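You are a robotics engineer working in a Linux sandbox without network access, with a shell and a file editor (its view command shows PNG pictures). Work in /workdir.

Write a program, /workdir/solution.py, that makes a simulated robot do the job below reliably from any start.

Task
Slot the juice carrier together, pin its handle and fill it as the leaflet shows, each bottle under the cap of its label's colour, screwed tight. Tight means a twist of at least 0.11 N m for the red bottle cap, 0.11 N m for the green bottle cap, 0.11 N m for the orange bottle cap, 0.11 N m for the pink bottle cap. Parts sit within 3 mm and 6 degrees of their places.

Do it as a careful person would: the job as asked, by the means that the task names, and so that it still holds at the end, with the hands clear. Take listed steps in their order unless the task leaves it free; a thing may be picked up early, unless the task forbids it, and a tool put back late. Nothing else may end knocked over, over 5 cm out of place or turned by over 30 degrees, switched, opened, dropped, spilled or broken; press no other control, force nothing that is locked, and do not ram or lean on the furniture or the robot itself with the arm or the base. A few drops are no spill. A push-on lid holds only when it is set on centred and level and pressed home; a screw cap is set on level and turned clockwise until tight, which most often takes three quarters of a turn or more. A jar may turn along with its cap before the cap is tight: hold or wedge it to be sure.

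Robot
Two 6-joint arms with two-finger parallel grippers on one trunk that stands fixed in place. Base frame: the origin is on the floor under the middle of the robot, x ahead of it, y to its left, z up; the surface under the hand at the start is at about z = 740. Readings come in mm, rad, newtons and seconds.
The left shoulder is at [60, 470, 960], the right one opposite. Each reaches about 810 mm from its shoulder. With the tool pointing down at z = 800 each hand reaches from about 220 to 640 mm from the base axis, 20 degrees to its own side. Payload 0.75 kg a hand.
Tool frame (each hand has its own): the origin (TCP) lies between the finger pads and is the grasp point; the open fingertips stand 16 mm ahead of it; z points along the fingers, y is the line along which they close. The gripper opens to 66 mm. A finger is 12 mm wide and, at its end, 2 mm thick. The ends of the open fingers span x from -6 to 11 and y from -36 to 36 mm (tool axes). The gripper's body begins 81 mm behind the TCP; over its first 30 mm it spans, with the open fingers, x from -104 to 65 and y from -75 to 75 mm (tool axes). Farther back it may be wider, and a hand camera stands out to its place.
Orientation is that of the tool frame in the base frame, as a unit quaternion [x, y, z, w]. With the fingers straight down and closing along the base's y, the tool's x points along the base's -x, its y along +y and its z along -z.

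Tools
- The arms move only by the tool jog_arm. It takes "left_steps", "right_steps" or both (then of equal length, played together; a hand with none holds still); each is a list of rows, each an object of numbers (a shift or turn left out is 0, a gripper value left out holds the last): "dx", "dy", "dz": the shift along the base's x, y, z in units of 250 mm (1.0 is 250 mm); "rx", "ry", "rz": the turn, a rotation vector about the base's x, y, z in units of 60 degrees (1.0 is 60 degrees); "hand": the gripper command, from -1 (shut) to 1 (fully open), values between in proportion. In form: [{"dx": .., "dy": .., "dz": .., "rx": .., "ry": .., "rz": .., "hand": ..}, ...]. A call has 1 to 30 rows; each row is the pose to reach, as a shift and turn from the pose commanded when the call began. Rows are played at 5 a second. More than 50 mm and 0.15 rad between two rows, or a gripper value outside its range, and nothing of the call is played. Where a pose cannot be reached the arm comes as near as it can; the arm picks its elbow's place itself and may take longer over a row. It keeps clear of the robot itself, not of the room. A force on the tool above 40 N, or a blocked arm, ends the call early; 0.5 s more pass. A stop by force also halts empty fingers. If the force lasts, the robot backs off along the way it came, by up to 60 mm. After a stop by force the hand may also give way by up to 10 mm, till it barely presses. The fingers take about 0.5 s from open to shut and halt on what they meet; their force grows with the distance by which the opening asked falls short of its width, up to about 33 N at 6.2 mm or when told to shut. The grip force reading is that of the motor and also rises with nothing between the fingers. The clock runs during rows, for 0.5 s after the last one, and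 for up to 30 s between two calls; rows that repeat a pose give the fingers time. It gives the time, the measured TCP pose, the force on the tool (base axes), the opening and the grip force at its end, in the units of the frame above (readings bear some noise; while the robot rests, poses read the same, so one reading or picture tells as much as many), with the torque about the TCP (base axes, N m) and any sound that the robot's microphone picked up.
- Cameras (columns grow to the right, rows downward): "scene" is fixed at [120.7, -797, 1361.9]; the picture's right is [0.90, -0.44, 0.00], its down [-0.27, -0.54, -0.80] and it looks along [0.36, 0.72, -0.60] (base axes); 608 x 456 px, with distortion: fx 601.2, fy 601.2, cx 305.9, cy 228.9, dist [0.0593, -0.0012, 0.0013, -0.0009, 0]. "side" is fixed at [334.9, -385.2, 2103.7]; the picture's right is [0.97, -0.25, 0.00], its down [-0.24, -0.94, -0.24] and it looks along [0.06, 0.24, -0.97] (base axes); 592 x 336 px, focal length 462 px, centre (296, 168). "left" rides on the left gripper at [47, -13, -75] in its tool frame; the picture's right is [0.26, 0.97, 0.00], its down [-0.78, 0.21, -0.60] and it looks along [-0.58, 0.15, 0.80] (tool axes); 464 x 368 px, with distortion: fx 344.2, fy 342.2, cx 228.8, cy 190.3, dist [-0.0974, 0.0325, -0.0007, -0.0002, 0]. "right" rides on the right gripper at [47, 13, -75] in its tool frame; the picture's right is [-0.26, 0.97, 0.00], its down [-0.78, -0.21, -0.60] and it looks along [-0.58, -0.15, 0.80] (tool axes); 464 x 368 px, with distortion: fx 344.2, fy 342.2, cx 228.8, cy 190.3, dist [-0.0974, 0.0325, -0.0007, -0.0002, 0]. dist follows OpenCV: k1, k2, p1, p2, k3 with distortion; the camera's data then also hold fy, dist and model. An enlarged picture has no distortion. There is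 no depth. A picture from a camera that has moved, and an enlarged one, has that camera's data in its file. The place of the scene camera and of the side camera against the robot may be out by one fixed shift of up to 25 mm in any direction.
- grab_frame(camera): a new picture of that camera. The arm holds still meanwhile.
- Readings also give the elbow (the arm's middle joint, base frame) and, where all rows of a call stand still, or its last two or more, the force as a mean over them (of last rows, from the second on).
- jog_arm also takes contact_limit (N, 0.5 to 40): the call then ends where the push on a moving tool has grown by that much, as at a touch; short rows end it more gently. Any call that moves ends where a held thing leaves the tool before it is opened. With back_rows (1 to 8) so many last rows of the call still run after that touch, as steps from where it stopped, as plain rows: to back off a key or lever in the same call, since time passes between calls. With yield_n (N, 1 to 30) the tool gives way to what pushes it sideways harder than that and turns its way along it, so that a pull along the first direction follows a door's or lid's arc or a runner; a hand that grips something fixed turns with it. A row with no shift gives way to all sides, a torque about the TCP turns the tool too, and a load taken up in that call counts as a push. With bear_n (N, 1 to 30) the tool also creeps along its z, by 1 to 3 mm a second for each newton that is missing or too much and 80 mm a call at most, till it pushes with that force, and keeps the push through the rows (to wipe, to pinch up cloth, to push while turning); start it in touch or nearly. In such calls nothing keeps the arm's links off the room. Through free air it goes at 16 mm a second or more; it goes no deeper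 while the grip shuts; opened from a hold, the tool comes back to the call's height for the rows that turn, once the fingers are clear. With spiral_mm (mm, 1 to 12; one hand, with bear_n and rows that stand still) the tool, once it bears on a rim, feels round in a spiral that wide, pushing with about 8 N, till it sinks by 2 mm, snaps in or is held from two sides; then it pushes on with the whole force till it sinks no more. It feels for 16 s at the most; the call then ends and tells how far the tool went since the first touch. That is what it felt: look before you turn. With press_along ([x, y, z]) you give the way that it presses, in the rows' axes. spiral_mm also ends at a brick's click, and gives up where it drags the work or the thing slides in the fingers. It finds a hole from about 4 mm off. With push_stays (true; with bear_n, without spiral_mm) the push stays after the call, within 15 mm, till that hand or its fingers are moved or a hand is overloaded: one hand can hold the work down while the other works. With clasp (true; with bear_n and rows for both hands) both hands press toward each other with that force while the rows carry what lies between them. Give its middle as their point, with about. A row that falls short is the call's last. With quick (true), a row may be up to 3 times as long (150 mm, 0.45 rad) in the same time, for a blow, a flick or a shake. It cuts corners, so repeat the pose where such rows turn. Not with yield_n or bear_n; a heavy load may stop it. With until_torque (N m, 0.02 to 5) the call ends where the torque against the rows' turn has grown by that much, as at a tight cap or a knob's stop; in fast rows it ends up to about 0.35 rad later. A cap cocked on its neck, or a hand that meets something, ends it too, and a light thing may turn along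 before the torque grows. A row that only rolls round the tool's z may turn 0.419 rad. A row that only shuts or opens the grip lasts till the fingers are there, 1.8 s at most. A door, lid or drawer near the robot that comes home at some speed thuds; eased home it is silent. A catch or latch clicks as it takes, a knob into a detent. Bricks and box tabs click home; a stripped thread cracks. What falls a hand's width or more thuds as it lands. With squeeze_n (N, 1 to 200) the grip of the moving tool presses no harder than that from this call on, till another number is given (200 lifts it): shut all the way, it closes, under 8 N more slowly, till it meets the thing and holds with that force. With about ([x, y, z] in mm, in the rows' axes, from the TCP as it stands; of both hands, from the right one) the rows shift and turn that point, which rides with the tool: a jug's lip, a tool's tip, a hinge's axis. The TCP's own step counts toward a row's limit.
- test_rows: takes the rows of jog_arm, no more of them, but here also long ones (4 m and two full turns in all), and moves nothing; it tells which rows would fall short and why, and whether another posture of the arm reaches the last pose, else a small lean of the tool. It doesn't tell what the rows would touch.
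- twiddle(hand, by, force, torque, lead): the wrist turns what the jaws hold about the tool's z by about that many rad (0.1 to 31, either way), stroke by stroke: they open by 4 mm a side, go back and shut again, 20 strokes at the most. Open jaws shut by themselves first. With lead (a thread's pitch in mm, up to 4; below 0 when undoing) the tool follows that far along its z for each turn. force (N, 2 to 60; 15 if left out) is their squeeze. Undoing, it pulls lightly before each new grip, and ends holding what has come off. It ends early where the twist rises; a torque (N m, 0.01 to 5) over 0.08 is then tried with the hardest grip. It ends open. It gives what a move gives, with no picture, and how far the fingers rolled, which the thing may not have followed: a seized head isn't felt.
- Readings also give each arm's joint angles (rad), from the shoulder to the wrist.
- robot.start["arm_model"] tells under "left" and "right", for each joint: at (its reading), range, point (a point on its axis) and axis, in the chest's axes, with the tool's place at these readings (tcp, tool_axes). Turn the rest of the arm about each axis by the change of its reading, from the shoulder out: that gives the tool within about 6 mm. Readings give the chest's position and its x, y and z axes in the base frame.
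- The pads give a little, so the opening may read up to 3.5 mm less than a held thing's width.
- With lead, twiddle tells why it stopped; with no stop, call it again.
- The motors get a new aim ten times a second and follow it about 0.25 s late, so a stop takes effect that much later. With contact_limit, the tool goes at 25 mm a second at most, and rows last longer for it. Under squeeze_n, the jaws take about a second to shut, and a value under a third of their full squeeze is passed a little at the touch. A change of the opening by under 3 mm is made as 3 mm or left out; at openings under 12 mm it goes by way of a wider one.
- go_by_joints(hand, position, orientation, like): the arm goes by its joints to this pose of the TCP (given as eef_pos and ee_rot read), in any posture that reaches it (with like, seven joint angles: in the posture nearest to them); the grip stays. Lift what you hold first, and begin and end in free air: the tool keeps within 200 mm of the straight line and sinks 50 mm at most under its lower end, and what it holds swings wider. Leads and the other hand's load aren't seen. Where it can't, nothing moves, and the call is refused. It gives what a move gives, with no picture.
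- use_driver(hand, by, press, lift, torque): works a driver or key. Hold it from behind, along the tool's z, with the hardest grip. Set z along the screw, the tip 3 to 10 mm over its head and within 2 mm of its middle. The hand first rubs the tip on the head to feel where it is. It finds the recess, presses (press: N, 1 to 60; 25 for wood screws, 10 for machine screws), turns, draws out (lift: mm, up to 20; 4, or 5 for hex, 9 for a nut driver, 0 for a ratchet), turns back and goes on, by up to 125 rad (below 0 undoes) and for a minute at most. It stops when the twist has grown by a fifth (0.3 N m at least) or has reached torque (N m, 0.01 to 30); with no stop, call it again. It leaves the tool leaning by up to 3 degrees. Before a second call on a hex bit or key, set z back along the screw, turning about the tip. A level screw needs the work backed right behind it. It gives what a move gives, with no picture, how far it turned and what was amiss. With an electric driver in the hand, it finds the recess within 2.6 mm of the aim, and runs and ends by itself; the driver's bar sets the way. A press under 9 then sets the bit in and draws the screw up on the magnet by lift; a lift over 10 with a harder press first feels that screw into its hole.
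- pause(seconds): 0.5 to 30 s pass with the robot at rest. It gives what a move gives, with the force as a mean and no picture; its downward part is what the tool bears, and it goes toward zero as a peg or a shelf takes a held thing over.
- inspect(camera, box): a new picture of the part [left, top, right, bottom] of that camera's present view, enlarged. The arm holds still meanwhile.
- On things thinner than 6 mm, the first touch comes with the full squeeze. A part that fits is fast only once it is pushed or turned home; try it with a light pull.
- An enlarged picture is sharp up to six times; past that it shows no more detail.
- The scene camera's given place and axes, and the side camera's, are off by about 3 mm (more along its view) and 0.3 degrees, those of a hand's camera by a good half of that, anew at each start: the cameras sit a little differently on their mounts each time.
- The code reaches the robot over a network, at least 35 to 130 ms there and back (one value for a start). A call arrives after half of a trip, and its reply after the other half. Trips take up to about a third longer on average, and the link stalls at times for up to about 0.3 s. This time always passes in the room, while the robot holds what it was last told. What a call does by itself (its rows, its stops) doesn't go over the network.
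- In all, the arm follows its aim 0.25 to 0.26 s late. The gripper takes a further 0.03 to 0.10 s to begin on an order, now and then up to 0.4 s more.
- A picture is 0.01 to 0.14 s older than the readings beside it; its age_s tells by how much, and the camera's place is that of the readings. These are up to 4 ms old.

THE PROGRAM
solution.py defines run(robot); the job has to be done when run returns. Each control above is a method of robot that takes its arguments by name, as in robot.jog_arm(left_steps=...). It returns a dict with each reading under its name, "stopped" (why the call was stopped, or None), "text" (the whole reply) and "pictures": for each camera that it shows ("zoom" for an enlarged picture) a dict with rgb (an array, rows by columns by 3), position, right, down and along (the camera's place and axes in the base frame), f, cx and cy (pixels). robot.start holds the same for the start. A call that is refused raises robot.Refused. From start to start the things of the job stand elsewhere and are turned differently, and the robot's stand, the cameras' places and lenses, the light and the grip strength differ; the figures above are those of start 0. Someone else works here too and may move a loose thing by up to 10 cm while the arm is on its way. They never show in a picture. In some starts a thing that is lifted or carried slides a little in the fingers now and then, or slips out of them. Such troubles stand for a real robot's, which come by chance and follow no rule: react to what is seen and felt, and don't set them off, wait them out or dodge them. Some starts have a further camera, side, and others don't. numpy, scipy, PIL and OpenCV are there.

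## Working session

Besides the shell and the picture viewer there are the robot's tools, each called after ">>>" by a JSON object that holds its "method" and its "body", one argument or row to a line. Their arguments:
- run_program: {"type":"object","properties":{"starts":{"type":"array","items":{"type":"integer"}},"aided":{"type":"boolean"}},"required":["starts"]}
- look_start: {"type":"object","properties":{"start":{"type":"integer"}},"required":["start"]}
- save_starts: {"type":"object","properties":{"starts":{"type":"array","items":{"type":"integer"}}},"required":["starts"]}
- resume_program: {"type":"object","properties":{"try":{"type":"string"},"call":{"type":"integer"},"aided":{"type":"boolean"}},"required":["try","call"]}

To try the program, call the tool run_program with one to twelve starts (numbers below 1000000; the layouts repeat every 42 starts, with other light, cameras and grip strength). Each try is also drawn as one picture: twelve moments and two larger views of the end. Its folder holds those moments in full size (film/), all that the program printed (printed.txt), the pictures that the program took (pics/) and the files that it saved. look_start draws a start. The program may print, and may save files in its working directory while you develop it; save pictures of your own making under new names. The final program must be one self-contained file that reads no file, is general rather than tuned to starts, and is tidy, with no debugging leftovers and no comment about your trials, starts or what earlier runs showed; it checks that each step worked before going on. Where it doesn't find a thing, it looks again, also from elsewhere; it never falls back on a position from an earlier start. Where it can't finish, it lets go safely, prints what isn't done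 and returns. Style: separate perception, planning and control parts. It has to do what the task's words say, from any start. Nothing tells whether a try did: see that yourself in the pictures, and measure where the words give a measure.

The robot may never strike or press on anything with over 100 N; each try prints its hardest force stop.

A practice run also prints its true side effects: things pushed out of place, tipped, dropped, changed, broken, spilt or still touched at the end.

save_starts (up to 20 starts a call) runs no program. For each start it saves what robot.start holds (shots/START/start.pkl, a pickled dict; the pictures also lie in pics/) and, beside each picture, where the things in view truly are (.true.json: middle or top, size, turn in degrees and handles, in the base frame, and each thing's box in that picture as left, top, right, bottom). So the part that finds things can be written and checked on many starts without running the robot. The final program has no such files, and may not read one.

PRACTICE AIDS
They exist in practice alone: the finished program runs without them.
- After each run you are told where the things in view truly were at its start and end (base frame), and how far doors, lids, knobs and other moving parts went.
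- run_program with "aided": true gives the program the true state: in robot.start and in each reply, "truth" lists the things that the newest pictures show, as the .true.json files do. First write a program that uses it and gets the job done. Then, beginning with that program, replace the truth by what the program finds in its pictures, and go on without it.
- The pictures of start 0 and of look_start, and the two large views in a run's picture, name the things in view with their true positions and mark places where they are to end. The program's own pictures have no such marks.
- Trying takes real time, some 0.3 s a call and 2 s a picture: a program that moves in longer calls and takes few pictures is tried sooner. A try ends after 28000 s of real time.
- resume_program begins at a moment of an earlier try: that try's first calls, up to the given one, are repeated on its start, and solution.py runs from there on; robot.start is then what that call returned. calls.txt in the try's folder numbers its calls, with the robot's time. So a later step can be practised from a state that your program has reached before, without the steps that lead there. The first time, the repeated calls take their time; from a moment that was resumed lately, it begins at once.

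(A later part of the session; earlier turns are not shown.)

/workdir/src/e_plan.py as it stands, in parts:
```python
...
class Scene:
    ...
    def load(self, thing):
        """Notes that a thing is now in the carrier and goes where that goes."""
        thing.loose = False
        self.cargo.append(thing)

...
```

```bash
cd /workdir && cat src/f_control.py; cat src/z_dev.py; cat build.py; cat t5.py
```

```text
from e_plan import *
# ======================================================================== control


class Trouble(Exception):
    """A step did not work out."""


class OutOfReach(Trouble):
    """A step cannot be done where the carrier stands."""


class Missing(Trouble):
    """A thing is not where it should be."""

    def __init__(self, thing):
        super().__init__(f'the {thing} is not where it should be')
        self.thing = thing


class Link:
    """The robot and its latest readings."""

    def __init__(self, robot):
        self.robot, self.readings = robot, robot.start

    def ask(self, name, **arguments):
        try:
            return getattr(self.robot, name)(**arguments)
        except self.robot.Refused as refusal:
            raise Trouble(f'the robot refused {name}: {refusal}') from None

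    def call(self, name, **arguments):
        self.readings = self.ask(name, **arguments)
        return self.readings

    def picture(self, camera, box=None):
        if box is None:
            return self.ask('grab_frame', camera=camera)['pictures'][camera]
        return self.ask('inspect', camera=camera, box=box)['pictures']['zoom']


class Arm:
    """Moves one arm.  Each joint's command leads its target by what sag and friction take away."""

    SAG = np.array([0, 2.6, 2.2, 11, 8, 0]) * 1e-3              # rad per N m of weight
    PLAY = np.array([1.5, 0, 0, 2.5, 3, 3]) * 1e-3              # rad lost to friction
    PLAY_GAIN = np.array([0, 1.8, 1.7, 2, 2, 0]) * 1e-3         # and more of it per N m of weight
    SOFTNESS = np.array([4, 5.8, 5.8, 24, 13, 40]) * 1e-3       # rad per N m of load
    FINEST = np.array([.6, .7, .8, 1.5, 1.5, 3]) * 1e-3         # smaller moves are left out
    TRIFLE = np.array([2, 4, 4, 0, 0, 0]) * 1e-3                # smaller moves back are left to other joints

    def __init__(self, link, side, calibration):
        self.link, self.side, self.calibration = link, side, calibration
        self.learnt, self.heading, self.bias = np.zeros((2, 6)), np.zeros(6), np.zeros(6)
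        self.target = self.aim = self.rest = self.q
        self.sent = NOMINAL[side].tool(self.aim)
        self.in_step = False                # whether the robot's own aim is known exactly
        self.held, self.in_hand, self.opening = None, None, self.width

    @property
    def chain(self):
        return self.calibration.chains[self.side]

    @property
    def q(self):
        return NOMINAL[self.side].joints_read(self.link.readings, self.side)

    @property
    def T(self):
        return self.chain.tool(self.q)

    @property
    def width(self):
        return self.link.readings[self.side + '_gripper_width']

    @property
    def twist(self):
        """The moment about the tool's z, friction and all."""
        return self.link.readings[self.side + '_moment'] @ self.T[:3, 2]

    @property
    def span(self):
        """The width of what the fingers hold."""
        return span_of(self.held.kind, inv(self.in_hand))

    def holds(self, span):
        """Whether the shut fingers are as far apart as a thing of that width keeps them."""
        return abs(self.width - span + 1) < 3.5

    def lead(self, q):
        weight = self.chain.weight(q)
        learnt = self.learnt.mean(0) + self.heading * (self.learnt[1] - self.learnt[0]) / 2
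        return self.bias - self.SAG * weight + self.heading * (self.PLAY + self.PLAY_GAIN * np.abs(weight)) + learnt

    def jump(self, q):
        """Goes through free air by the robot's own planning, after which its aim is known."""
        aim = q - self.SAG * self.chain.weight(q) + self.learnt.mean(0)
        T = NOMINAL[self.side].tool(aim)
        self.link.call('go_by_joints', hand=self.side, position=T[:3, 3].tolist(),
                       orientation=Rotation.from_matrix(T[:3, :3]).as_quat().tolist(), like=np.insert(q, 2, 0).tolist())
        self.heading, self.bias = np.zeros(6), np.zeros(6)
        self.target, self.aim, self.sent, self.in_step = q, aim, T, True

    def send(self, poses, opening=None, **options):
        """Plays commanded poses; returns why the robot stopped, if it did."""
        path = []
        for A, B in zip([self.sent] + poses, poses):
            count = int(max(gap(A, B) / 48, np.linalg.norm(untwist(inv(A) @ B)[3:]) / .145)) + 1
            path += [between(A, B, (k + 1) / count) for k in range(count)]
        hand = {} if opening is None else {'hand': float(np.clip(opening / 33 - 1, -1, 1))}
        self.opening = self.opening if opening is None else opening
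        for first in range(0, len(path), 30):
            rows = [np.r_[(T[:3, 3] - self.sent[:3, 3]) / 250, rotvec(T[:3, :3] @ self.sent[:3, :3].T) / (60 * DEG)]
                    for T in path[first:first + 30]]
            rows = [dict(zip(('dx', 'dy', 'dz', 'rx', 'ry', 'rz'), row.tolist()), **hand) for row in rows]
            reply = self.link.call('jog_arm', **{self.side + '_steps': rows}, **options)
            self.sent = path[first + len(rows) - 1]
            if reply['stopped']:
                self.target = self.aim = self.q
                self.sent, self.in_step = NOMINAL[self.side].tool(self.aim), False
                self.heading, self.bias = np.zeros(6), .85 * self.SAG * self.chain.weight(self.aim)
            if self.held and opening is None and not self.holds(self.span):
                lost, self.held = self.held, None
                raise Missing(lost)
            if reply['stopped']:
                return reply['stopped']
        return None

    @property
    def focus(self):
        """The point that matters most, against the tool: the fingertips, or the leading end of what they hold."""
        if not self.held:
            return shift(PAD, 0, TIP - 6)
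        return self.in_hand @ shift((PIN_HEAD / 2 + PIN_SHAFT) * (self.held.kind == 'pin'), 0, 0)

    def miss(self, T):
        """How far the focus is from where a tool pose would have it."""
        return (self.T @ self.focus - T @ self.focus)[:3, 3]

    def sparing(self, at, q):
        """Joint angles that do for q without turning a heavy joint back by a trifle, which it does badly."""
        change, frozen = q - at, np.zeros(6, bool)
        for _ in range(3):
            stuck = (change * self.heading < 0) & (np.abs(change) < self.TRIFLE)
            if not stuck.any():
                break
            frozen |= stuck
            J = self.chain.jacobian(q, (self.chain.tool(q) @ self.focus)[:3, 3]) * np.repeat([1, 70], 3)[:, None]
            change = np.zeros(6)
            change[~frozen] = np.linalg.lstsq(J[:, ~frozen], J @ (q - at), rcond=None)[0]
        return at + change

    def follow(self, joints, free=True, push=0.0, exact=False, **options):
        """Goes through joint angles.  In free air the arm learns from where it ends; in touch it may push."""
        if not np.isfinite(joints).all():
            raise Trouble('a pose is out of reach')
        start = at = self.q if free else self.target
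        poses = []
        for q, force in zip(joints, np.zeros((len(joints), 3)) + push):
            q = q if exact else self.sparing(at, q)
            moves = np.abs(q - at) > self.FINEST
            at, self.heading = np.where(moves, q, at), np.where(moves, np.sign(q - at), self.heading)
            self.aim = np.where(moves, q + self.lead(q), self.aim)
            load = self.chain.jacobian(q)[:3].T @ force / 1000
            poses.append(NOMINAL[self.side].tool(self.aim + self.SOFTNESS * load))
        self.target = at
        stopped = self.send(poses, **options)
        if free and not stopped:
            q = self.q
            miss = self.aim - q - self.lead(q)
            share = np.where((q - start) * self.heading > .0015, .7, miss * self.heading > 0)
            self.learnt[(self.heading > 0).astype(int), np.arange(6)] += share * miss
            self.learnt = self.learnt.clip(-.02, .02)
        return stopped

    def travel(self, corners, step):
        """Goes along straight lines in joint space and slows down towards the end."""
        line = [self.q]
        for q in corners:
            line += list(joint_line(self.chain, line[-1], q, step))
        ending = [line[-1] + share * (line[-2] - line[-1]) for share in (.45, .15, 0, 0)]
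        return self.follow(line[1:-1] + ending)

    def glide(self, T, step=10.0, free=True, **options):
        """Goes along a straight line to a tool pose."""
        start = self.T if free else self.chain.tool(self.target)
        count = int(max(gap(start, T), 200 * np.linalg.norm(untwist(inv(start) @ T)[3:])) / step) + 1
        poses = np.array([between(start, T, min(k / count, 1)) for k in range(1, count + 2)])
        return self.follow(self.chain.solve(poses), free, **options)

    def settle(self, T, tolerance=.7, tries=3, across=None):
        """Corrects the pose till the focus is within a tolerance, or only across a direction."""
        for _ in range(tries):
            miss = self.miss(T) if across is None else np.cross(self.miss(T), across)
            if np.linalg.norm(miss) < tolerance and np.linalg.norm(untwist(inv(T) @ self.T)[3:]) < .9 * DEG:
                break
            self.glide(T)

    def grip(self, opening, squeeze=200):
        return self.send([self.sent] * 3, opening, squeeze_n=squeeze)


class Eyes:
    """Takes pictures and works out where their cameras were and what of the robot they show."""

    def __init__(self, link, arms, calibration):
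        self.link, self.arms, self.calibration = link, arms, calibration
        self.wide = {camera: View(picture, camera) for camera, picture in link.readings['pictures'].items()
                     if camera in ('scene', 'side')}

    def posture(self):
        return {side: (arm.q, arm.width) for side, arm in self.arms.items()}

    def place(self, view):
        view.T = self.calibration.camera_pose(view.camera, view.given, view.joints)
        view.doubt = spread(0, 0) if view.camera in SIDES else spread(1.2, .05)
        view.blockers = []
        for side, (q, width) in view.posture.items():
            chain = self.calibration.chains[side]
            if side == view.camera:
                view.blockers += [finger.moved(chain.tool(q)).grown(1) for finger in fingers(width)]
            else:
                view.blockers += [hull.grown(1.5) for hull in arm_solids(chain, q, width)]
        return view

    def snap(self, camera, box=None):
        view = View(self.link.picture(camera, box), camera, self.arms[camera].q if camera in SIDES else None)
        view.posture = self.posture()
        if camera in self.wide:
            if box is None:
                self.wide[camera] = view
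            view.white = self.wide[camera].balance()
        return self.place(view)

    def overview(self):
        return [self.snap(camera) for camera in list(self.wide)]

    def close_ups(self, points, others=(), margin=12.0):
        """Enlarged pictures of points, from each fixed camera that sees a fair part of them."""
        views = []
        for camera, wide in self.wide.items():
            wide.posture = self.posture()
            if self.place(wide).sees(points, others).mean() > .15:
                pixels = wide.pixels(points)
                low, high = pixels.min(0), pixels.max(0)
                half = (high - low) / 2 + margin * wide.scale(points.mean(0))
                half = wide.size * np.clip((half / wide.size).max(), 1 / 12, .5)
                middle = np.clip((low + high) / 2, half, wide.size - half)
                views.append(self.snap(camera, [int(v) for v in np.r_[middle - half, middle + half]]))
        return views
from h_job import *
import pickle,sys,types,time,io,base64,zlib,traceback
np.set_printoptions(precision=1,suppress=True,linewidth=250)
DEV={'n':0,'k':0,'t':0,'truth':{}}
def fmt(a):
    if isinstance(a,np.ndarray) and a.shape==(6,): return '[%.1f %.1f %.1f | %.1f %.1f %.1f]'%(*a[:3],*(a[3:]/DEG))
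    if isinstance(a,(float,np.floating)): return '%.2f'%a
    if isinstance(a,tuple): return '('+' '.join(map(fmt,a))+')'
    return str(a)
def note(*a): log(*map(fmt,a))
def log(*a,**k):
    with open('log.txt','a') as f: print(*a,file=f)
def dump(job,tag,views,fits,before,**kw):
    DEV['k']+=1;ims=[]
    note('#%d c%d'%(DEV['k'],DEV['n']),tag,'+'.join(v.camera for v in views),*[x for f,b in zip(fits,before) for x in ('m%.2f/%d'%(f.match,f.count),untwist(inv(b)@f.T),'sd',np.sqrt(np.diag(f.covariance))[:3])],*[x for k,v in kw.items() for x in (k,v)])
    for v in views:
        im=np.ascontiguousarray(v.rgb[:,:,::-1]);im=cv2.resize(im,None,fx=640/im.shape[1],fy=640/im.shape[1],interpolation=cv2.INTER_CUBIC);k=640/v.rgb.shape[1];im=(255*(im/255)**.75).astype(np.uint8)
        for i,f in enumerate(fits):
            m=v.marks(f.shape,f.T,[h.moved(g.T) for g in fits if g is not f for h in g.shape.hulls])
            for u in v.pixels(apply(f.T,m[:,:3])): cv2.circle(im,tuple(np.round((u+.5)*k-.5).astype(int).tolist()),1,[(0,255,0),(255,255,0),(255,0,255)][i%3],-1)
        ims.append(np.pad(im,((0,max(0,510-len(im))),(0,0),(0,0)))[:510])
    cv2.imwrite('d%03d.jpg'%DEV['k'],np.hstack(ims),[1,88])
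FRUIT={'red':'pomegranate','green':'apple','orange':'orange juice','pink':'raspberry'}
def spy_cap(job,arm,tag):
    if not DEV['truth']: return
    if 'rim' in tag or 'nudged' in tag: return
    if 'view' not in tag: job.link.picture('scene')
    tr=lambda name: ([v for k,v in DEV['truth'].items() if name in k]+[None])[0]
    c,b,f=tr(DEV['colour']+' bottle cap'),tr(FRUIT[DEV['colour']]),tr('floor');C=flat(*f['centre'][:2],f['yaw']*DEG)
    o=apply(inv(C),b['centre'])[:2];o=np.abs(o)-26
    note('  TRUE',tag,'| off',o,'byaw',b['yaw'],b['tilt'],*(('cap z',c['centre'][2],c['tilt'],'yaw',c['yaw'],'rel',wrap(c['yaw']-b['yaw'],360)) if c else ()))
def audit(job):
    if not DEV['truth']: return
    job.link.picture('side' if 'side' in job.eyes.wide else 'scene');L=DEV['last'];f=DEV['truth']['carrier floor']
    F=flat(*f['centre'][:2],f['yaw']*DEG)
    if job.scene and abs(yaw_of(inv(F)@job.scene.carrier.T))>2: F=F@spin(Z*np.pi)
    P={'cross board':[(T,21) for T in CROSS_PLACES],'side board':[(T,25) for T in SIDE_PLACES],'handle board':[(HANDLE_PLACE,69)],'locking pin':[(T@shift(13.5,0,0),0) for T in PIN_PLACES]}
    out=[]
    for t in L:
        ps=P.get(t['name']) or [(CELLS[c],47.75) for c in CELLS if FRUIT[c] in t['name']] or [(CELLS[c],CAP_DOWN+7.5) for c in CELLS if t['name']==c+' bottle cap']
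        if not ps: continue
        o=min((apply(inv(F),t['centre'])-T[:3,3]-Z*z for T,z in ps),key=np.linalg.norm)
        if np.linalg.norm(o)<25: out.append('%s%s %s y%d t%s'%('!!'*int(np.linalg.norm(o)>3),t['name'][:9],o,0 if 'bottle' in t['name'] else wrap(t['yaw']-f['yaw'],90),t['tilt']))
    log('AUDIT',' | '.join(out))
class Spy:
    def __init__(s,r): s.r=r;s.start=r.start;s.Refused=r.Refused
    def __getattr__(s,name):
        def call(**kw):
            DEV['n']+=1;r=getattr(s.r,name)(**kw);DEV['t']=r.get('time_s',DEV['t'])
            if name not in('grab_frame','inspect'):
                extra=[l for l in r['text'].split('\n') if l and not l.startswith(('left_','right_','chest','time_s','left joints','right joints','stops so'))]
                if extra or r['stopped']: log('   !c%d'%DEV['n'],name,r['stopped'],extra)
            for t in r.get('truth') or []: DEV['truth'][t['name']]=t
            if r.get('truth'): DEV['last']=r['truth']
            return r
        return call
class Pk(pickle.Pickler):
    def persistent_id(s,o):
        if isinstance(o,type) and globals().get(o.__name__) is o: return ('g',o.__name__)
        if isinstance(o,Spy): return ('r',)
        for k,v in SHAPES.items():
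            if o is v: return ('s',k)
    def reducer_override(s,o):
        if type(o).__name__ in('View',):
            d=dict(o.__dict__,_directions=None,_hsv=None,_colours={},image=None,blockers=[]);return object.__new__,(type(o),),d
        return NotImplemented
class Un(pickle.Unpickler):
    def persistent_load(s,p): return globals()[p[1]] if p[0]=='g' else SHAPES[p[1]] if p[0]=='s' else DEV['spy']
def save(job,k):
    r=job.link.readings;job.link.readings={a:b for a,b in r.items() if a not in('pictures','arm_model')}
    f=io.BytesIO();Pk(f).dump((job,k,DEV['n'],DEV['k']));open('ck%02d.bin'%k,'wb').write(zlib.compress(f.getvalue()));job.link.readings=r
def restore(b,spy=None):
    DEV['spy']=spy;r=Un(io.BytesIO(zlib.decompress(b))).load();job=r[0];job.__dict__.setdefault('tours',2)
    for a in job.arms.values(): a.__dict__.setdefault('opening',a.width)
    for t in job.scene.things if job.scene else []: t.__dict__.setdefault('home',t.T);t.__dict__.setdefault('bound_for',None)
    return r
def run(robot):
    spy=Spy(robot);first=0
    if CHECKPOINT: job,first,DEV['n'],DEV['k']=restore(base64.b64decode(CHECKPOINT),spy);job.scene.__dict__.setdefault('right',-420)
    else: job=Job(spy)
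    t0=time.time()
    if 'experiment' in globals(): return experiment(job)
    for k,(description,step,*arguments) in enumerate(job.steps()):
        if k<first: continue
        if k>=LAST: break
        if k>first: save(job,k)
        log('== step',k,description,'call',DEV['n'],'t',DEV['t'],'real %.0f'%(time.time()-t0),flush=True)
        try: job.carry_out(step,*arguments)
        except Exception as e:
            log(traceback.format_exc());print('FAILED',description,traceback.format_exc().split('\n')[-2]);save(job,99)
            if not isinstance(e,Trouble) or step not in(job.tighten_cap,job.centre_bottle,job.check_pins): break
        if k in(11,28,30):
            try: audit(job)
            except Exception: log(traceback.format_exc())
    else: k+=1
    save(job,k if k==LAST or k==len(job.steps()) else 98);print('== end call',DEV['n'],'t',DEV['t'],'real %.0f'%(time.time()-t0))
"""build.py final | dev [last] [checkpoint file]"""
import sys,glob,base64,re
mode=sys.argv[1];out=''
for f in sorted(glob.glob('/workdir/src/*.py')):
    if 'z_dev' in f and mode=='final': continue
    L=open(f).read().split('\n')
    if L[0].startswith('from ') and L[0].endswith('import *'): L=['','']+L[1:]
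    if mode=='final': L=[l for l in L if not l.endswith('#dbg')]
    out+='\n'.join(L).rstrip('\n')+'\n'
if mode!='final':
    out+='LAST=%s\nCHECKPOINT=%r\n'%(sys.argv[2] if len(sys.argv)>2 else 99,base64.b64encode(open(sys.argv[3],'rb').read()).decode() if len(sys.argv)>3 and sys.argv[3] else '')
if len(sys.argv)>4: out+=open(sys.argv[4]).read()
open('/workdir/solution.py','w').write(out);compile(out,'s','exec')
if len(sys.argv)>3 and sys.argv[3]:
    sys.path[:0]=['/workdir/src'];import z_dev;print('step, call:',z_dev.restore(open(sys.argv[3],'rb').read())[1:3])
from dbg import *
import builtins,time,traceback
builtins.note=lambda *a:None;builtins.dump=lambda *a,**k:None;builtins.DEV={'n':0};builtins.traceback=traceback
from h_job import *
def P(*a): print(*a,end=' ',flush=True)
def world(s):
    W=pickle.load(open(f'old/world{s}.pkl','rb'));th=[Thing(k,T,c) for k,T,c in W['things']]+[Thing('stand',flat(0,0))]
    return Scene(th,*W['table']),{h:Chain(h,W['errors'][h]) for h in SIDES}
class A:
    def __init__(s,side,ch): s.side=side;s.chain=ch;s.held=None
class Dry(Job):
    def __init__(s,sc,ch): s.scene=sc;s.ch=ch;s.arms={h:A(h,ch[h]) for h in ch};s.busy=None;s.n=0
    chains=property(lambda s:s.ch)
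    def survey(s): pass
    def refresh(s): pass
    def relocate(s,t): pass
    def retire(s): pass
    def recover(s,t,a): P('!!',repr(t));Job.recover(s,t,a)
    def take(s,t,plan): s.arms[plan.side].held=t;t.T=t.T@plan.likeness;return True
    def put(s,plan,berth,host):
        t=s.arms[plan.side].held;t.T=plan.goal@plan.turn;s.n+=not host
        P(('%s%.1f' if host else '(%s %%s%%.1f)'%t)%(plan.side[0],plan.cost))
    def let_go(s,arm): arm.held=None
    def drag(s,plan): s.n+=1;s.scene.move_carrier(plan.sites[-1]);T=plan.sites[-1];P('=>[%d %d %d]%s%.1f'%(*T[:2,3],yaw_of(T)/DEG,plan.side[0],plan.cost));return True
    def misfit(s,part,place):
        part.k=getattr(part,'k',0)+1
        return np.array([-13,0,0,.3,0,0])*[part.k<2,1,1,part.k<3,1,1]*(part.kind=='pin')
    def squeeze(s,arm,pin,place,choice,above): pin.T=s.scene.carrier.T@place@rolled(place,PIN_ROLL);P('<%s>'%arm.side[0]);return above
    def roll(s,arm,*a): P('<%s>'%arm.side[0])
    def view_cap(s,colour,down=False):
        b,c=s.scene.first('bottle',colour),s.scene.first('cap',colour);c.T=b.T@shift(0,0,CAP_DOWN);plan=plan_strokes(s.scene,s.chains,b,c)
        if plan is None: raise OutOfReach('turn')
        return None,plan,b.T,c.T
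    def run_down(s,arm,plan,*a): P('%s%.1fw%.0f'%(plan.side[0],plan.cost,plan.sweep/DEG))
    def tighten_cap(s,c): pass
    def centre_bottle(s,*a): pass
if __name__=='__main__':
  for s in (map(int,sys.argv[1:]) if sys.argv[1:] else S12):
    j=Dry(*world(s));t0=time.time();T=j.scene.carrier.T;P(s,'[%d %d %d]'%(*T[:2,3],yaw_of(T)/DEG))
    for d,*step in j.steps():
        if 'reach' in d: P('|')
        try: j.carry_out(*step)
        except Trouble as e: P('FAILED',d,e);break
    print('extra',j.n,'%.0fs'%(time.time()-t0))
```

```bash
cd /workdir && python - <<'E'
import pickle
s=pickle.load(open('shots/3/start.pkl','rb'))
for k,v in s['arm_model']['right'].items(): print(k,v)
E
cat src/b_models.py
```

```text
at [0.94492, 0.46338, 0.0, 1.12993, 0.0, 1.56626, 0.94003]
range [[-3.05433, 3.05433], [-1.81514, 1.22173], [0.0, 0.0], [0.03491, 3.10669], [-3.05433, 3.05433], [-1.8326, 2.19911], [-3.05433, 3.05433]]
point [[60.0, -470.0, -48.0], [60.0, -470.0, 0.0], [60.0, -470.0, 0.0], [169.8, -318.1, 241.7], [286.9, -156.1, 237.2], [345.5, -75.1, 235.0], [344.4, -76.6, 130.2]]
axis [[0.0, 0.0, 1.0], [-0.8104, 0.5858, 0.0], [0.0, 0.0, 0.0], [-0.8104, 0.5858, 0.0], [0.5857, 0.8102, -0.0226], [-0.8104, 0.5858, -0.0001], [-0.0105, -0.0147, -0.9998]]
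slides [False, False, False, False, False, False, False]
tcp [343.5, -78.0, 35.2]
tool_axes [[-0.9999, -0.0041, 0.0098], [-0.0042, 0.9999, -0.0146], [-0.0097, -0.0147, -0.9998]]
from a_geometry import *
# ======================================================================== models


class Hull:
    """A convex solid: its corners, its planes and points along its edges."""

    def __init__(self, corners, planes, points, growth=0.0):
        self.corners, self.planes, self.points, self.growth = corners, planes, points, growth
        self.centre = (corners.min(0) + corners.max(0)) / 2
        self.radius = np.linalg.norm(corners - self.centre, axis=1).max() + 2 * growth

    @staticmethod
    def round(corners, step=3.5):
        corners = np.array(corners, float)
        hull = ConvexHull(corners)
        planes = np.unique(hull.equations.round(5), axis=0)
        points = [corners[hull.vertices]]
        for i, (face, beside) in enumerate(zip(hull.simplices, hull.neighbors)):
            for k, j in enumerate(beside):
                if j > i and hull.equations[i, :3] @ hull.equations[j, :3] < .99:
                    a, b = corners[np.delete(face, k)]
                    points.append(np.linspace(a, b, int(np.linalg.norm(b - a) / step) + 2)[1:-1])
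        return Hull(corners[hull.vertices], planes, np.vstack(points))

    def moved(self, T):
        normals = self.planes[:, :3] @ T[:3, :3].T
        planes = np.c_[normals, self.planes[:, 3] - normals @ T[:3, 3]]
        return Hull(apply(T, self.corners), planes, apply(T, self.points), self.growth)

    def grown(self, by):
        return Hull(self.corners, self.planes - [0, 0, 0, by], self.points, self.growth + by)

    def distance(self, points):
        """Lower bound of the distance of points from the solid, negative inside."""
        return (points @ self.planes[:, :3].T + self.planes[:, 3]).max(-1)


def block(xs, ys, zs, step=3.5):
    return Hull.round(list(itertools.product(xs, ys, zs)), step)


def ring(radius, z, count=12):
    angle = np.arange(count) * 2 * np.pi / count
    return np.c_[radius * np.cos(angle), radius * np.sin(angle), np.full(count, z)]


def turned(profile, step=3.5):
    return Hull.round(np.vstack([ring(r, z) for r, z in profile]), step)


def rod(a, b, radius):
    along = unit(b - a)
    side = unit(np.cross(along, X if abs(along[0]) < .9 else Y))
    T = pose(np.c_[side, np.cross(along, side), along], a)
    ends = np.vstack([ring(radius, z, 6) for z in (0, np.linalg.norm(b - a))])
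    return Hull.round(apply(T, ends), 20)


def edge(a, b, face, other=None, weight=1.0, step=3.0):
    """Marks along an edge: point, direction, normals of the two faces, weight."""
    a, b = np.array(a, float), np.array(b, float)
    length = np.linalg.norm(b - a)
    margin = min(1.0, length / 3)
    count = max(1, round((length - 2 * margin) / step))
    along = (np.arange(count) + .5) / count * (length - 2 * margin) + margin
    rest = np.r_[unit(b - a), face, face if other is None else other, weight]
    return np.c_[a + along[:, None] * unit(b - a), np.tile(rest, (count, 1))]


def box_edges(xs, ys, zs, step=3.0, weight=1.0):
    spans, marks = (xs, ys, zs), []
    for axis, i, j in itertools.product(range(3), (0, 1), (0, 1)):
        u, v = (axis + 1) % 3, (axis + 2) % 3
        ends = np.zeros((2, 3))
        ends[:, axis], ends[:, u], ends[:, v] = spans[axis], spans[u][i], spans[v][j]
        marks.append(edge(*ends, np.eye(3)[u] * (2 * i - 1), np.eye(3)[v] * (2 * j - 1), weight, step))
    return marks


def moved_marks(marks, T):
    turned_vectors = (marks[:, 3:12].reshape(-1, 3) @ T[:3, :3].T).reshape(-1, 9)
    return np.c_[apply(T, marks[:, :3]), turned_vectors, marks[:, 12]]


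class Shape:
    """What a thing looks like (marks on its edges) and what room it takes (hulls).

    The outline of a round part depends on where it is seen from, so such parts
    are kept as lathes: a pose and a profile of (radius, height) about its z.
    """

    def __init__(self, marks, hulls, lathes=()):
        self.fixed = np.vstack([np.zeros((0, 13))] + list(marks))
        self.hulls, self.lathes = list(hulls), list(lathes)
        self.corners = np.vstack([h.corners for h in self.hulls])

    def plus(self, other, T, weight=1.0):
        return Shape([self.fixed, moved_marks(other.fixed, T) * np.r_[np.ones(12), weight]],
                     self.hulls + [h.moved(T) for h in other.hulls],
                     self.lathes + [(T @ L, profile) for L, profile in other.lathes])

    def marks(self, eye):
        marks = [self.fixed]
        for T, profile in self.lathes:
            e = apply(inv(T), eye)
            for (r0, z0), (r1, z1) in zip(profile, profile[1:]):
                out, up = unit(np.array([z1 - z0, r0 - r1], float))
                cosine = (out * r0 - up * (e[2] - z0)) / (out * np.hypot(e[0], e[1]) + 1e-9)
                if abs(cosine) < 1 and z1 - z0 > 3:
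                    for angle in np.arctan2(e[1], e[0]) + np.array([-1, 1]) * np.arccos(cosine):
                        radial = np.array([np.cos(angle), np.sin(angle), 0])
                        a, b = radial * r0 + Z * z0, radial * r1 + Z * z1
                        marks.append(moved_marks(edge(a, b, unit(e - a), step=2), T))
        return np.vstack(marks)


def rim(radius, z, below, above, weight=1.0):
    """Marks round a circle; its two faces are given as (outward, upward) normals."""
    radial = ring(1, 0, int(radius * 2.5))
    return np.c_[radial * radius + Z * z, np.cross(Z, radial), radial * below[0] + Z * below[1],
                 radial * above[0] + Z * above[1], np.full(len(radial), weight)]


DECK = 16.0             # top of the carrier's floor
PITCH = 52.0            # between slots, and between notches
WALL = 50.0             # height of the cross and side boards
HANDLE_TOP = 138.0
FORK_X, FORK_Y, FORK_TOP = 84.0, 11.4, 44.0
PIN_Z, PIN_HEAD, PIN_SHAFT = 30.2, 20.0, 27.0
BOTTLE_TOP = 95.5
CAP_TOP = 15.0
RACK_TOP = 13.5
BOARDS, ROUND, LOOSE = ('cross', 'side', 'handle'), ('bottle', 'cap'), ('bottle', 'cap', 'pin')


def floor_shape():
    marks, hulls = [], [block((-102, 102), (-68, 68), (0, DECK))]
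    for s in (-1, 1):
        marks += [edge([-94, s * 68, DECK], [94, s * 68, DECK], Z, s * Y),
                  edge([s * 102, -60, DECK], [s * 102, 60, DECK], Z, s * X)]
        for x in (-PITCH, 0, PITCH):
            marks += [edge([x + s * 3.2, -33, DECK - 1], [x + s * 3.2, 33, DECK - 1], unit(Z - s * X)),
                      edge([x - 2.5, s * 35.25, DECK - 1], [x + 2.5, s * 35.25, DECK - 1], unit(Z - s * Y),
                           step=1.5)]
        for t in (-1, 1):
            xs, ys = sorted([s * 73, s * 95]), sorted([t * 3.35, t * FORK_Y])
            hulls.append(block(xs, ys, (DECK, FORK_TOP)))
            for (x, i), (y, j) in itertools.product(zip(xs, (-1, 1)), zip(ys, (-1, 1))):
                marks.append(edge([x, y, DECK], [x, y, FORK_TOP - 2], i * X, j * Y))
            x, y = s * FORK_X, t * FORK_Y
            marks += [edge([x - 9, y, FORK_TOP], [x + 9, y, FORK_TOP], Z, t * Y),
                      edge([x - 9, y, DECK], [x + 9, y, DECK], t * Y)]
            for k in (-3.25, 3.25):
                marks += [edge([x - 3, y, PIN_Z + k], [x + 3, y, PIN_Z + k], t * Y, step=1),
                          edge([x + k, y, PIN_Z - 3], [x + k, y, PIN_Z + 3], t * Y, step=1)]
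    hulls[0] = block((-102, 102), (-68, 68), (0, DECK - 1))
    return Shape(marks, hulls)


def board_shape(outlines, solids):
    """A 6 mm board in its x-z plane; outlines run with the wood on their left."""
    marks = []
    for outline in outlines:
        corners = [np.array([x, 0.0, z]) for x, z in outline]
        normals = [np.cross(Y, unit(b - a)) for a, b in zip(corners, corners[1:] + corners[:1])]
        for k, (a, b) in enumerate(zip(corners, corners[1:] + corners[:1])):
            marks += [edge(a + 3 * s * Y, b + 3 * s * Y, s * Y, normals[k]) for s in (-1, 1)]
            if normals[k] @ normals[k - 1] < .7:
                marks.append(edge(a - 3 * Y, a + 3 * Y, normals[k - 1], normals[k], step=1.5))
    return Shape(marks, [Hull.round([(x, y, z) for x, z in solid for y in (-3, 3)]) for solid in solids])


def notches(z, way):
    """Outline of the three notches in the edge at height z, cut upward (1) or downward (-1)."""
    cut = [(-5.25, 0), (-3.25, 4), (-3.25, 25), (3.25, 25), (3.25, 4), (5.25, 0)]
    return [(way * (centre + x), z + way * depth) for centre in (-PITCH, 0, PITCH) for x, depth in cut]


def rectangle(half, low, high):
    return [(-half, low), (half, low), (half, high), (-half, high)]


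def cross_shape():
    outline = [(-63, 0), (-35, 0), (-35, -8), (35, -8), (35, 0), (63, 0), (63, WALL - 4), (61, WALL)]
    outline += notches(WALL, -1) + [(-61, WALL), (-63, WALL - 4)]
    return board_shape([outline], [rectangle(63, 0, WALL), rectangle(35, -8, 0)])


def side_shape():
    return board_shape([[(-63, 0)] + notches(0, 1) + [(63, 0), (63, WALL), (-63, WALL)]],
                       [rectangle(63, 0, WALL)])


def handle_shape():
    top = [(96, 0), (96, WALL), (38, HANDLE_TOP), (-38, HANDLE_TOP), (-96, WALL), (-96, 0)]
    window = rectangle(40, HANDLE_TOP - 38, HANDLE_TOP - 16)[::-1]
    return board_shape([notches(0, 1) + top, window], [top])


def pin_shape():
    """Origin in the middle of the head, shaft along x."""
    T = spin(Y * np.pi / 2)
    half, tip = np.array([PIN_HEAD / 2, 8, 8]), PIN_HEAD / 2 + PIN_SHAFT
    profile = [(3, PIN_HEAD / 2), (3, tip - 1.5)]
    marks = box_edges(*[(-h, h) for h in half - .4], 2) + [moved_marks(rim(2.6, tip - .5, (1, 0), (0, 1)), T)]
    return Shape(marks, [block(*[(-h, h) for h in half - .4]), turned(profile + [(2, tip)]).moved(T)], [(T, profile)])


def bottle_shape():
    body, neck = [(19, 0), (19, 66), (13, 80)], [(13, 80), (13, BOTTLE_TOP - 2)]
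    marks = [rim(19, 1, (1, 0), (1, 0), .5), rim(13, 80, (1, 0), (1, 0)),
             rim(11.5, BOTTLE_TOP, (.7, .7), (0, 1), .5)]
    return Shape(marks, [turned(body), turned(neck + [(11.5, BOTTLE_TOP)])],
                 [(np.eye(4), body), (np.eye(4), neck)])


def cap_shape():
    profile = [(15, 0), (15, CAP_TOP - 1)]
    return Shape([rim(15, 0, (1, 0), (1, 0)), rim(14.5, CAP_TOP - .5, (1, 0), (0, 1))],
                 [turned(profile + [(14, CAP_TOP)])], [(np.eye(4), profile)])


def rack_shape():
    return Shape(box_edges((-102.5, 102.5), (-101.5, 101.5), (0, RACK_TOP), 6, .3),
                 [block((-103, 103), (-102, 102), (0, RACK_TOP), 8)])


def leaflet_shape():
    """A sheet that leans back on its stand; origin under the middle of its lower edge."""
    corners = apply(spin(Y * 30 * DEG), [[0, -210, 0], [0, 210, 0], [0, 210, 297], [0, -210, 297]]) + 2 * Z
    face = rot(Y * 30 * DEG) @ -X
    marks = [edge(a, b, face, -face, step=8) for a, b in zip(corners, np.roll(corners, 1, 0))]
    return Shape(marks, [Hull.round(np.vstack([corners, corners[2:] * [1, 1, 0]]), 20)])


def stand_shape():
    """The room round its own plate and the feet of its arms that the robot keeps its hands out of."""
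    feet = [turned([(110, 0), (110, 200)], 25).moved(shift(60, y, 0)) for y in (-470, 470)]
    return Shape([], [block((-100, 184), (-600, 600), (-50, 102), 25)] + feet)


SHAPES = {'floor': floor_shape(), 'cross': cross_shape(), 'side': side_shape(), 'handle': handle_shape(),
          'pin': pin_shape(), 'bottle': bottle_shape(), 'cap': cap_shape(), 'rack': rack_shape(),
          'leaflet': leaflet_shape(), 'stranger': Shape([], [turned([(25, 0), (25, 90)], 8)]),
          'stand': stand_shape()}

# Where the boards stand in the rack.
RACK_PLACES = [(kind, shift(0, 34 * k - 85, RACK_TOP if kind == 'cross' else 4.7))
               for k, kind in enumerate(['cross'] * 3 + ['side'] * 2 + ['handle'])]

# Where the parts belong, in the frame of the floor, whose label is on its -y face.
CROSS_PLACES = [flat(x, 0, np.pi / 2, DECK) for x in (-PITCH, 0, PITCH)]
SIDE_PLACES = [flat(0, y, 0, DECK) for y in (-PITCH, PITCH)]
HANDLE_PLACE = flat(0, 0, 0, DECK)
BOARD_PLACES = list(zip((kind for kind, _ in RACK_PLACES), CROSS_PLACES + SIDE_PLACES + [HANDLE_PLACE]))
PIN_PLACES = [flat(x, -FORK_Y - PIN_HEAD / 2, np.pi / 2, PIN_Z) for x in (-FORK_X, FORK_X)]
CELLS = {colour: flat(x * PITCH / 2, y * PITCH / 2, -y * np.pi / 2, DECK)
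         for colour, x, y in (('orange', -1, 1), ('pink', 1, 1), ('red', -1, -1), ('green', 1, -1))}

# The finished carrier, empty and full.  Its boards have some play, so they tell little of where its floor is.
SHAPES['empty'] = SHAPES['floor']
for _kind, _place in BOARD_PLACES + [('pin', T) for T in PIN_PLACES]:
    SHAPES['empty'] = SHAPES['empty'].plus(SHAPES[_kind], _place, .04)
SHAPES['carrier'] = SHAPES['empty']
for _place in CELLS.values():
    SHAPES['carrier'] = SHAPES['carrier'].plus(SHAPES['bottle'], _place)

# Sections of a finger in the tool's frame: z, least and greatest x, inner and outer face.
FINGER_SECTIONS = [(16, -4, 8, 0, 2), (0, -9, 13, 0, 9.5), (-30, -19.5, 23, 4, 23), (-48, -27, 30, 6.5, 27.5),
                   (-74, -27, 30, 7.5, 27.5)]
FINGERS = [Hull.round([(x, s * y, z) for z, *rest in FINGER_SECTIONS for x in rest[:2] for y in rest[2:]])
           for s in (-1, 1)]
PALM = [Hull.round([*itertools.product((-17, 23), (-76, 76), (-99, -74)), *itertools.product([-36], (-22, 22), (-99, -86))], 5),
        block((-115, -58), (-26, 26), (-137, -96), 6),
        block((-58, 24), (-28, 28), (-230, -99), 10), block((24, 66), (-36, 36), (-95, -68), 6)]


def fingers(width):
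    return [finger.moved(shift(0, s * width / 2, 0)) for s, finger in zip((-1, 1), FINGERS)]


def gripper(width):
    return fingers(width) + [hull.grown(2) for hull in PALM]


def arm_solids(chain, q, width):
    (shoulder, _, elbow, wrist, *_), _, T = chain.links(q)
    links = [rod(shoulder - 130 * Z, shoulder + 30 * Z, 85), rod(shoulder, elbow, 55), rod(elbow, wrist, 42)]
    return links + [hull.moved(T) for hull in fingers(width) + PALM]


class Thing:
    """A thing of the job, or an obstacle, with its pose as last seen."""

    def __init__(self, kind, T, colour=None, shape=None):
        self.kind, self.T, self.colour = kind, T, colour
        self.shape = shape or SHAPES[kind]
        self.loose = kind in LOOSE
        self.home = T               # where it was last taken from
        self.bound_for = None       # its pose against the carrier, once it is on its way there

    def __repr__(self):
        return f'{self.colour} {self.kind}' if self.colour else self.kind

    def hulls(self, T=None):
        """Its solids, where it is or at another pose."""
        return [h.moved(self.T if T is None else T) for h in self.shape.hulls]

    def points(self, T=None):
        """Points along its edges, where it is or at another pose."""
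        return apply(self.T if T is None else T, np.vstack([h.points for h in self.shape.hulls])[::5])
```

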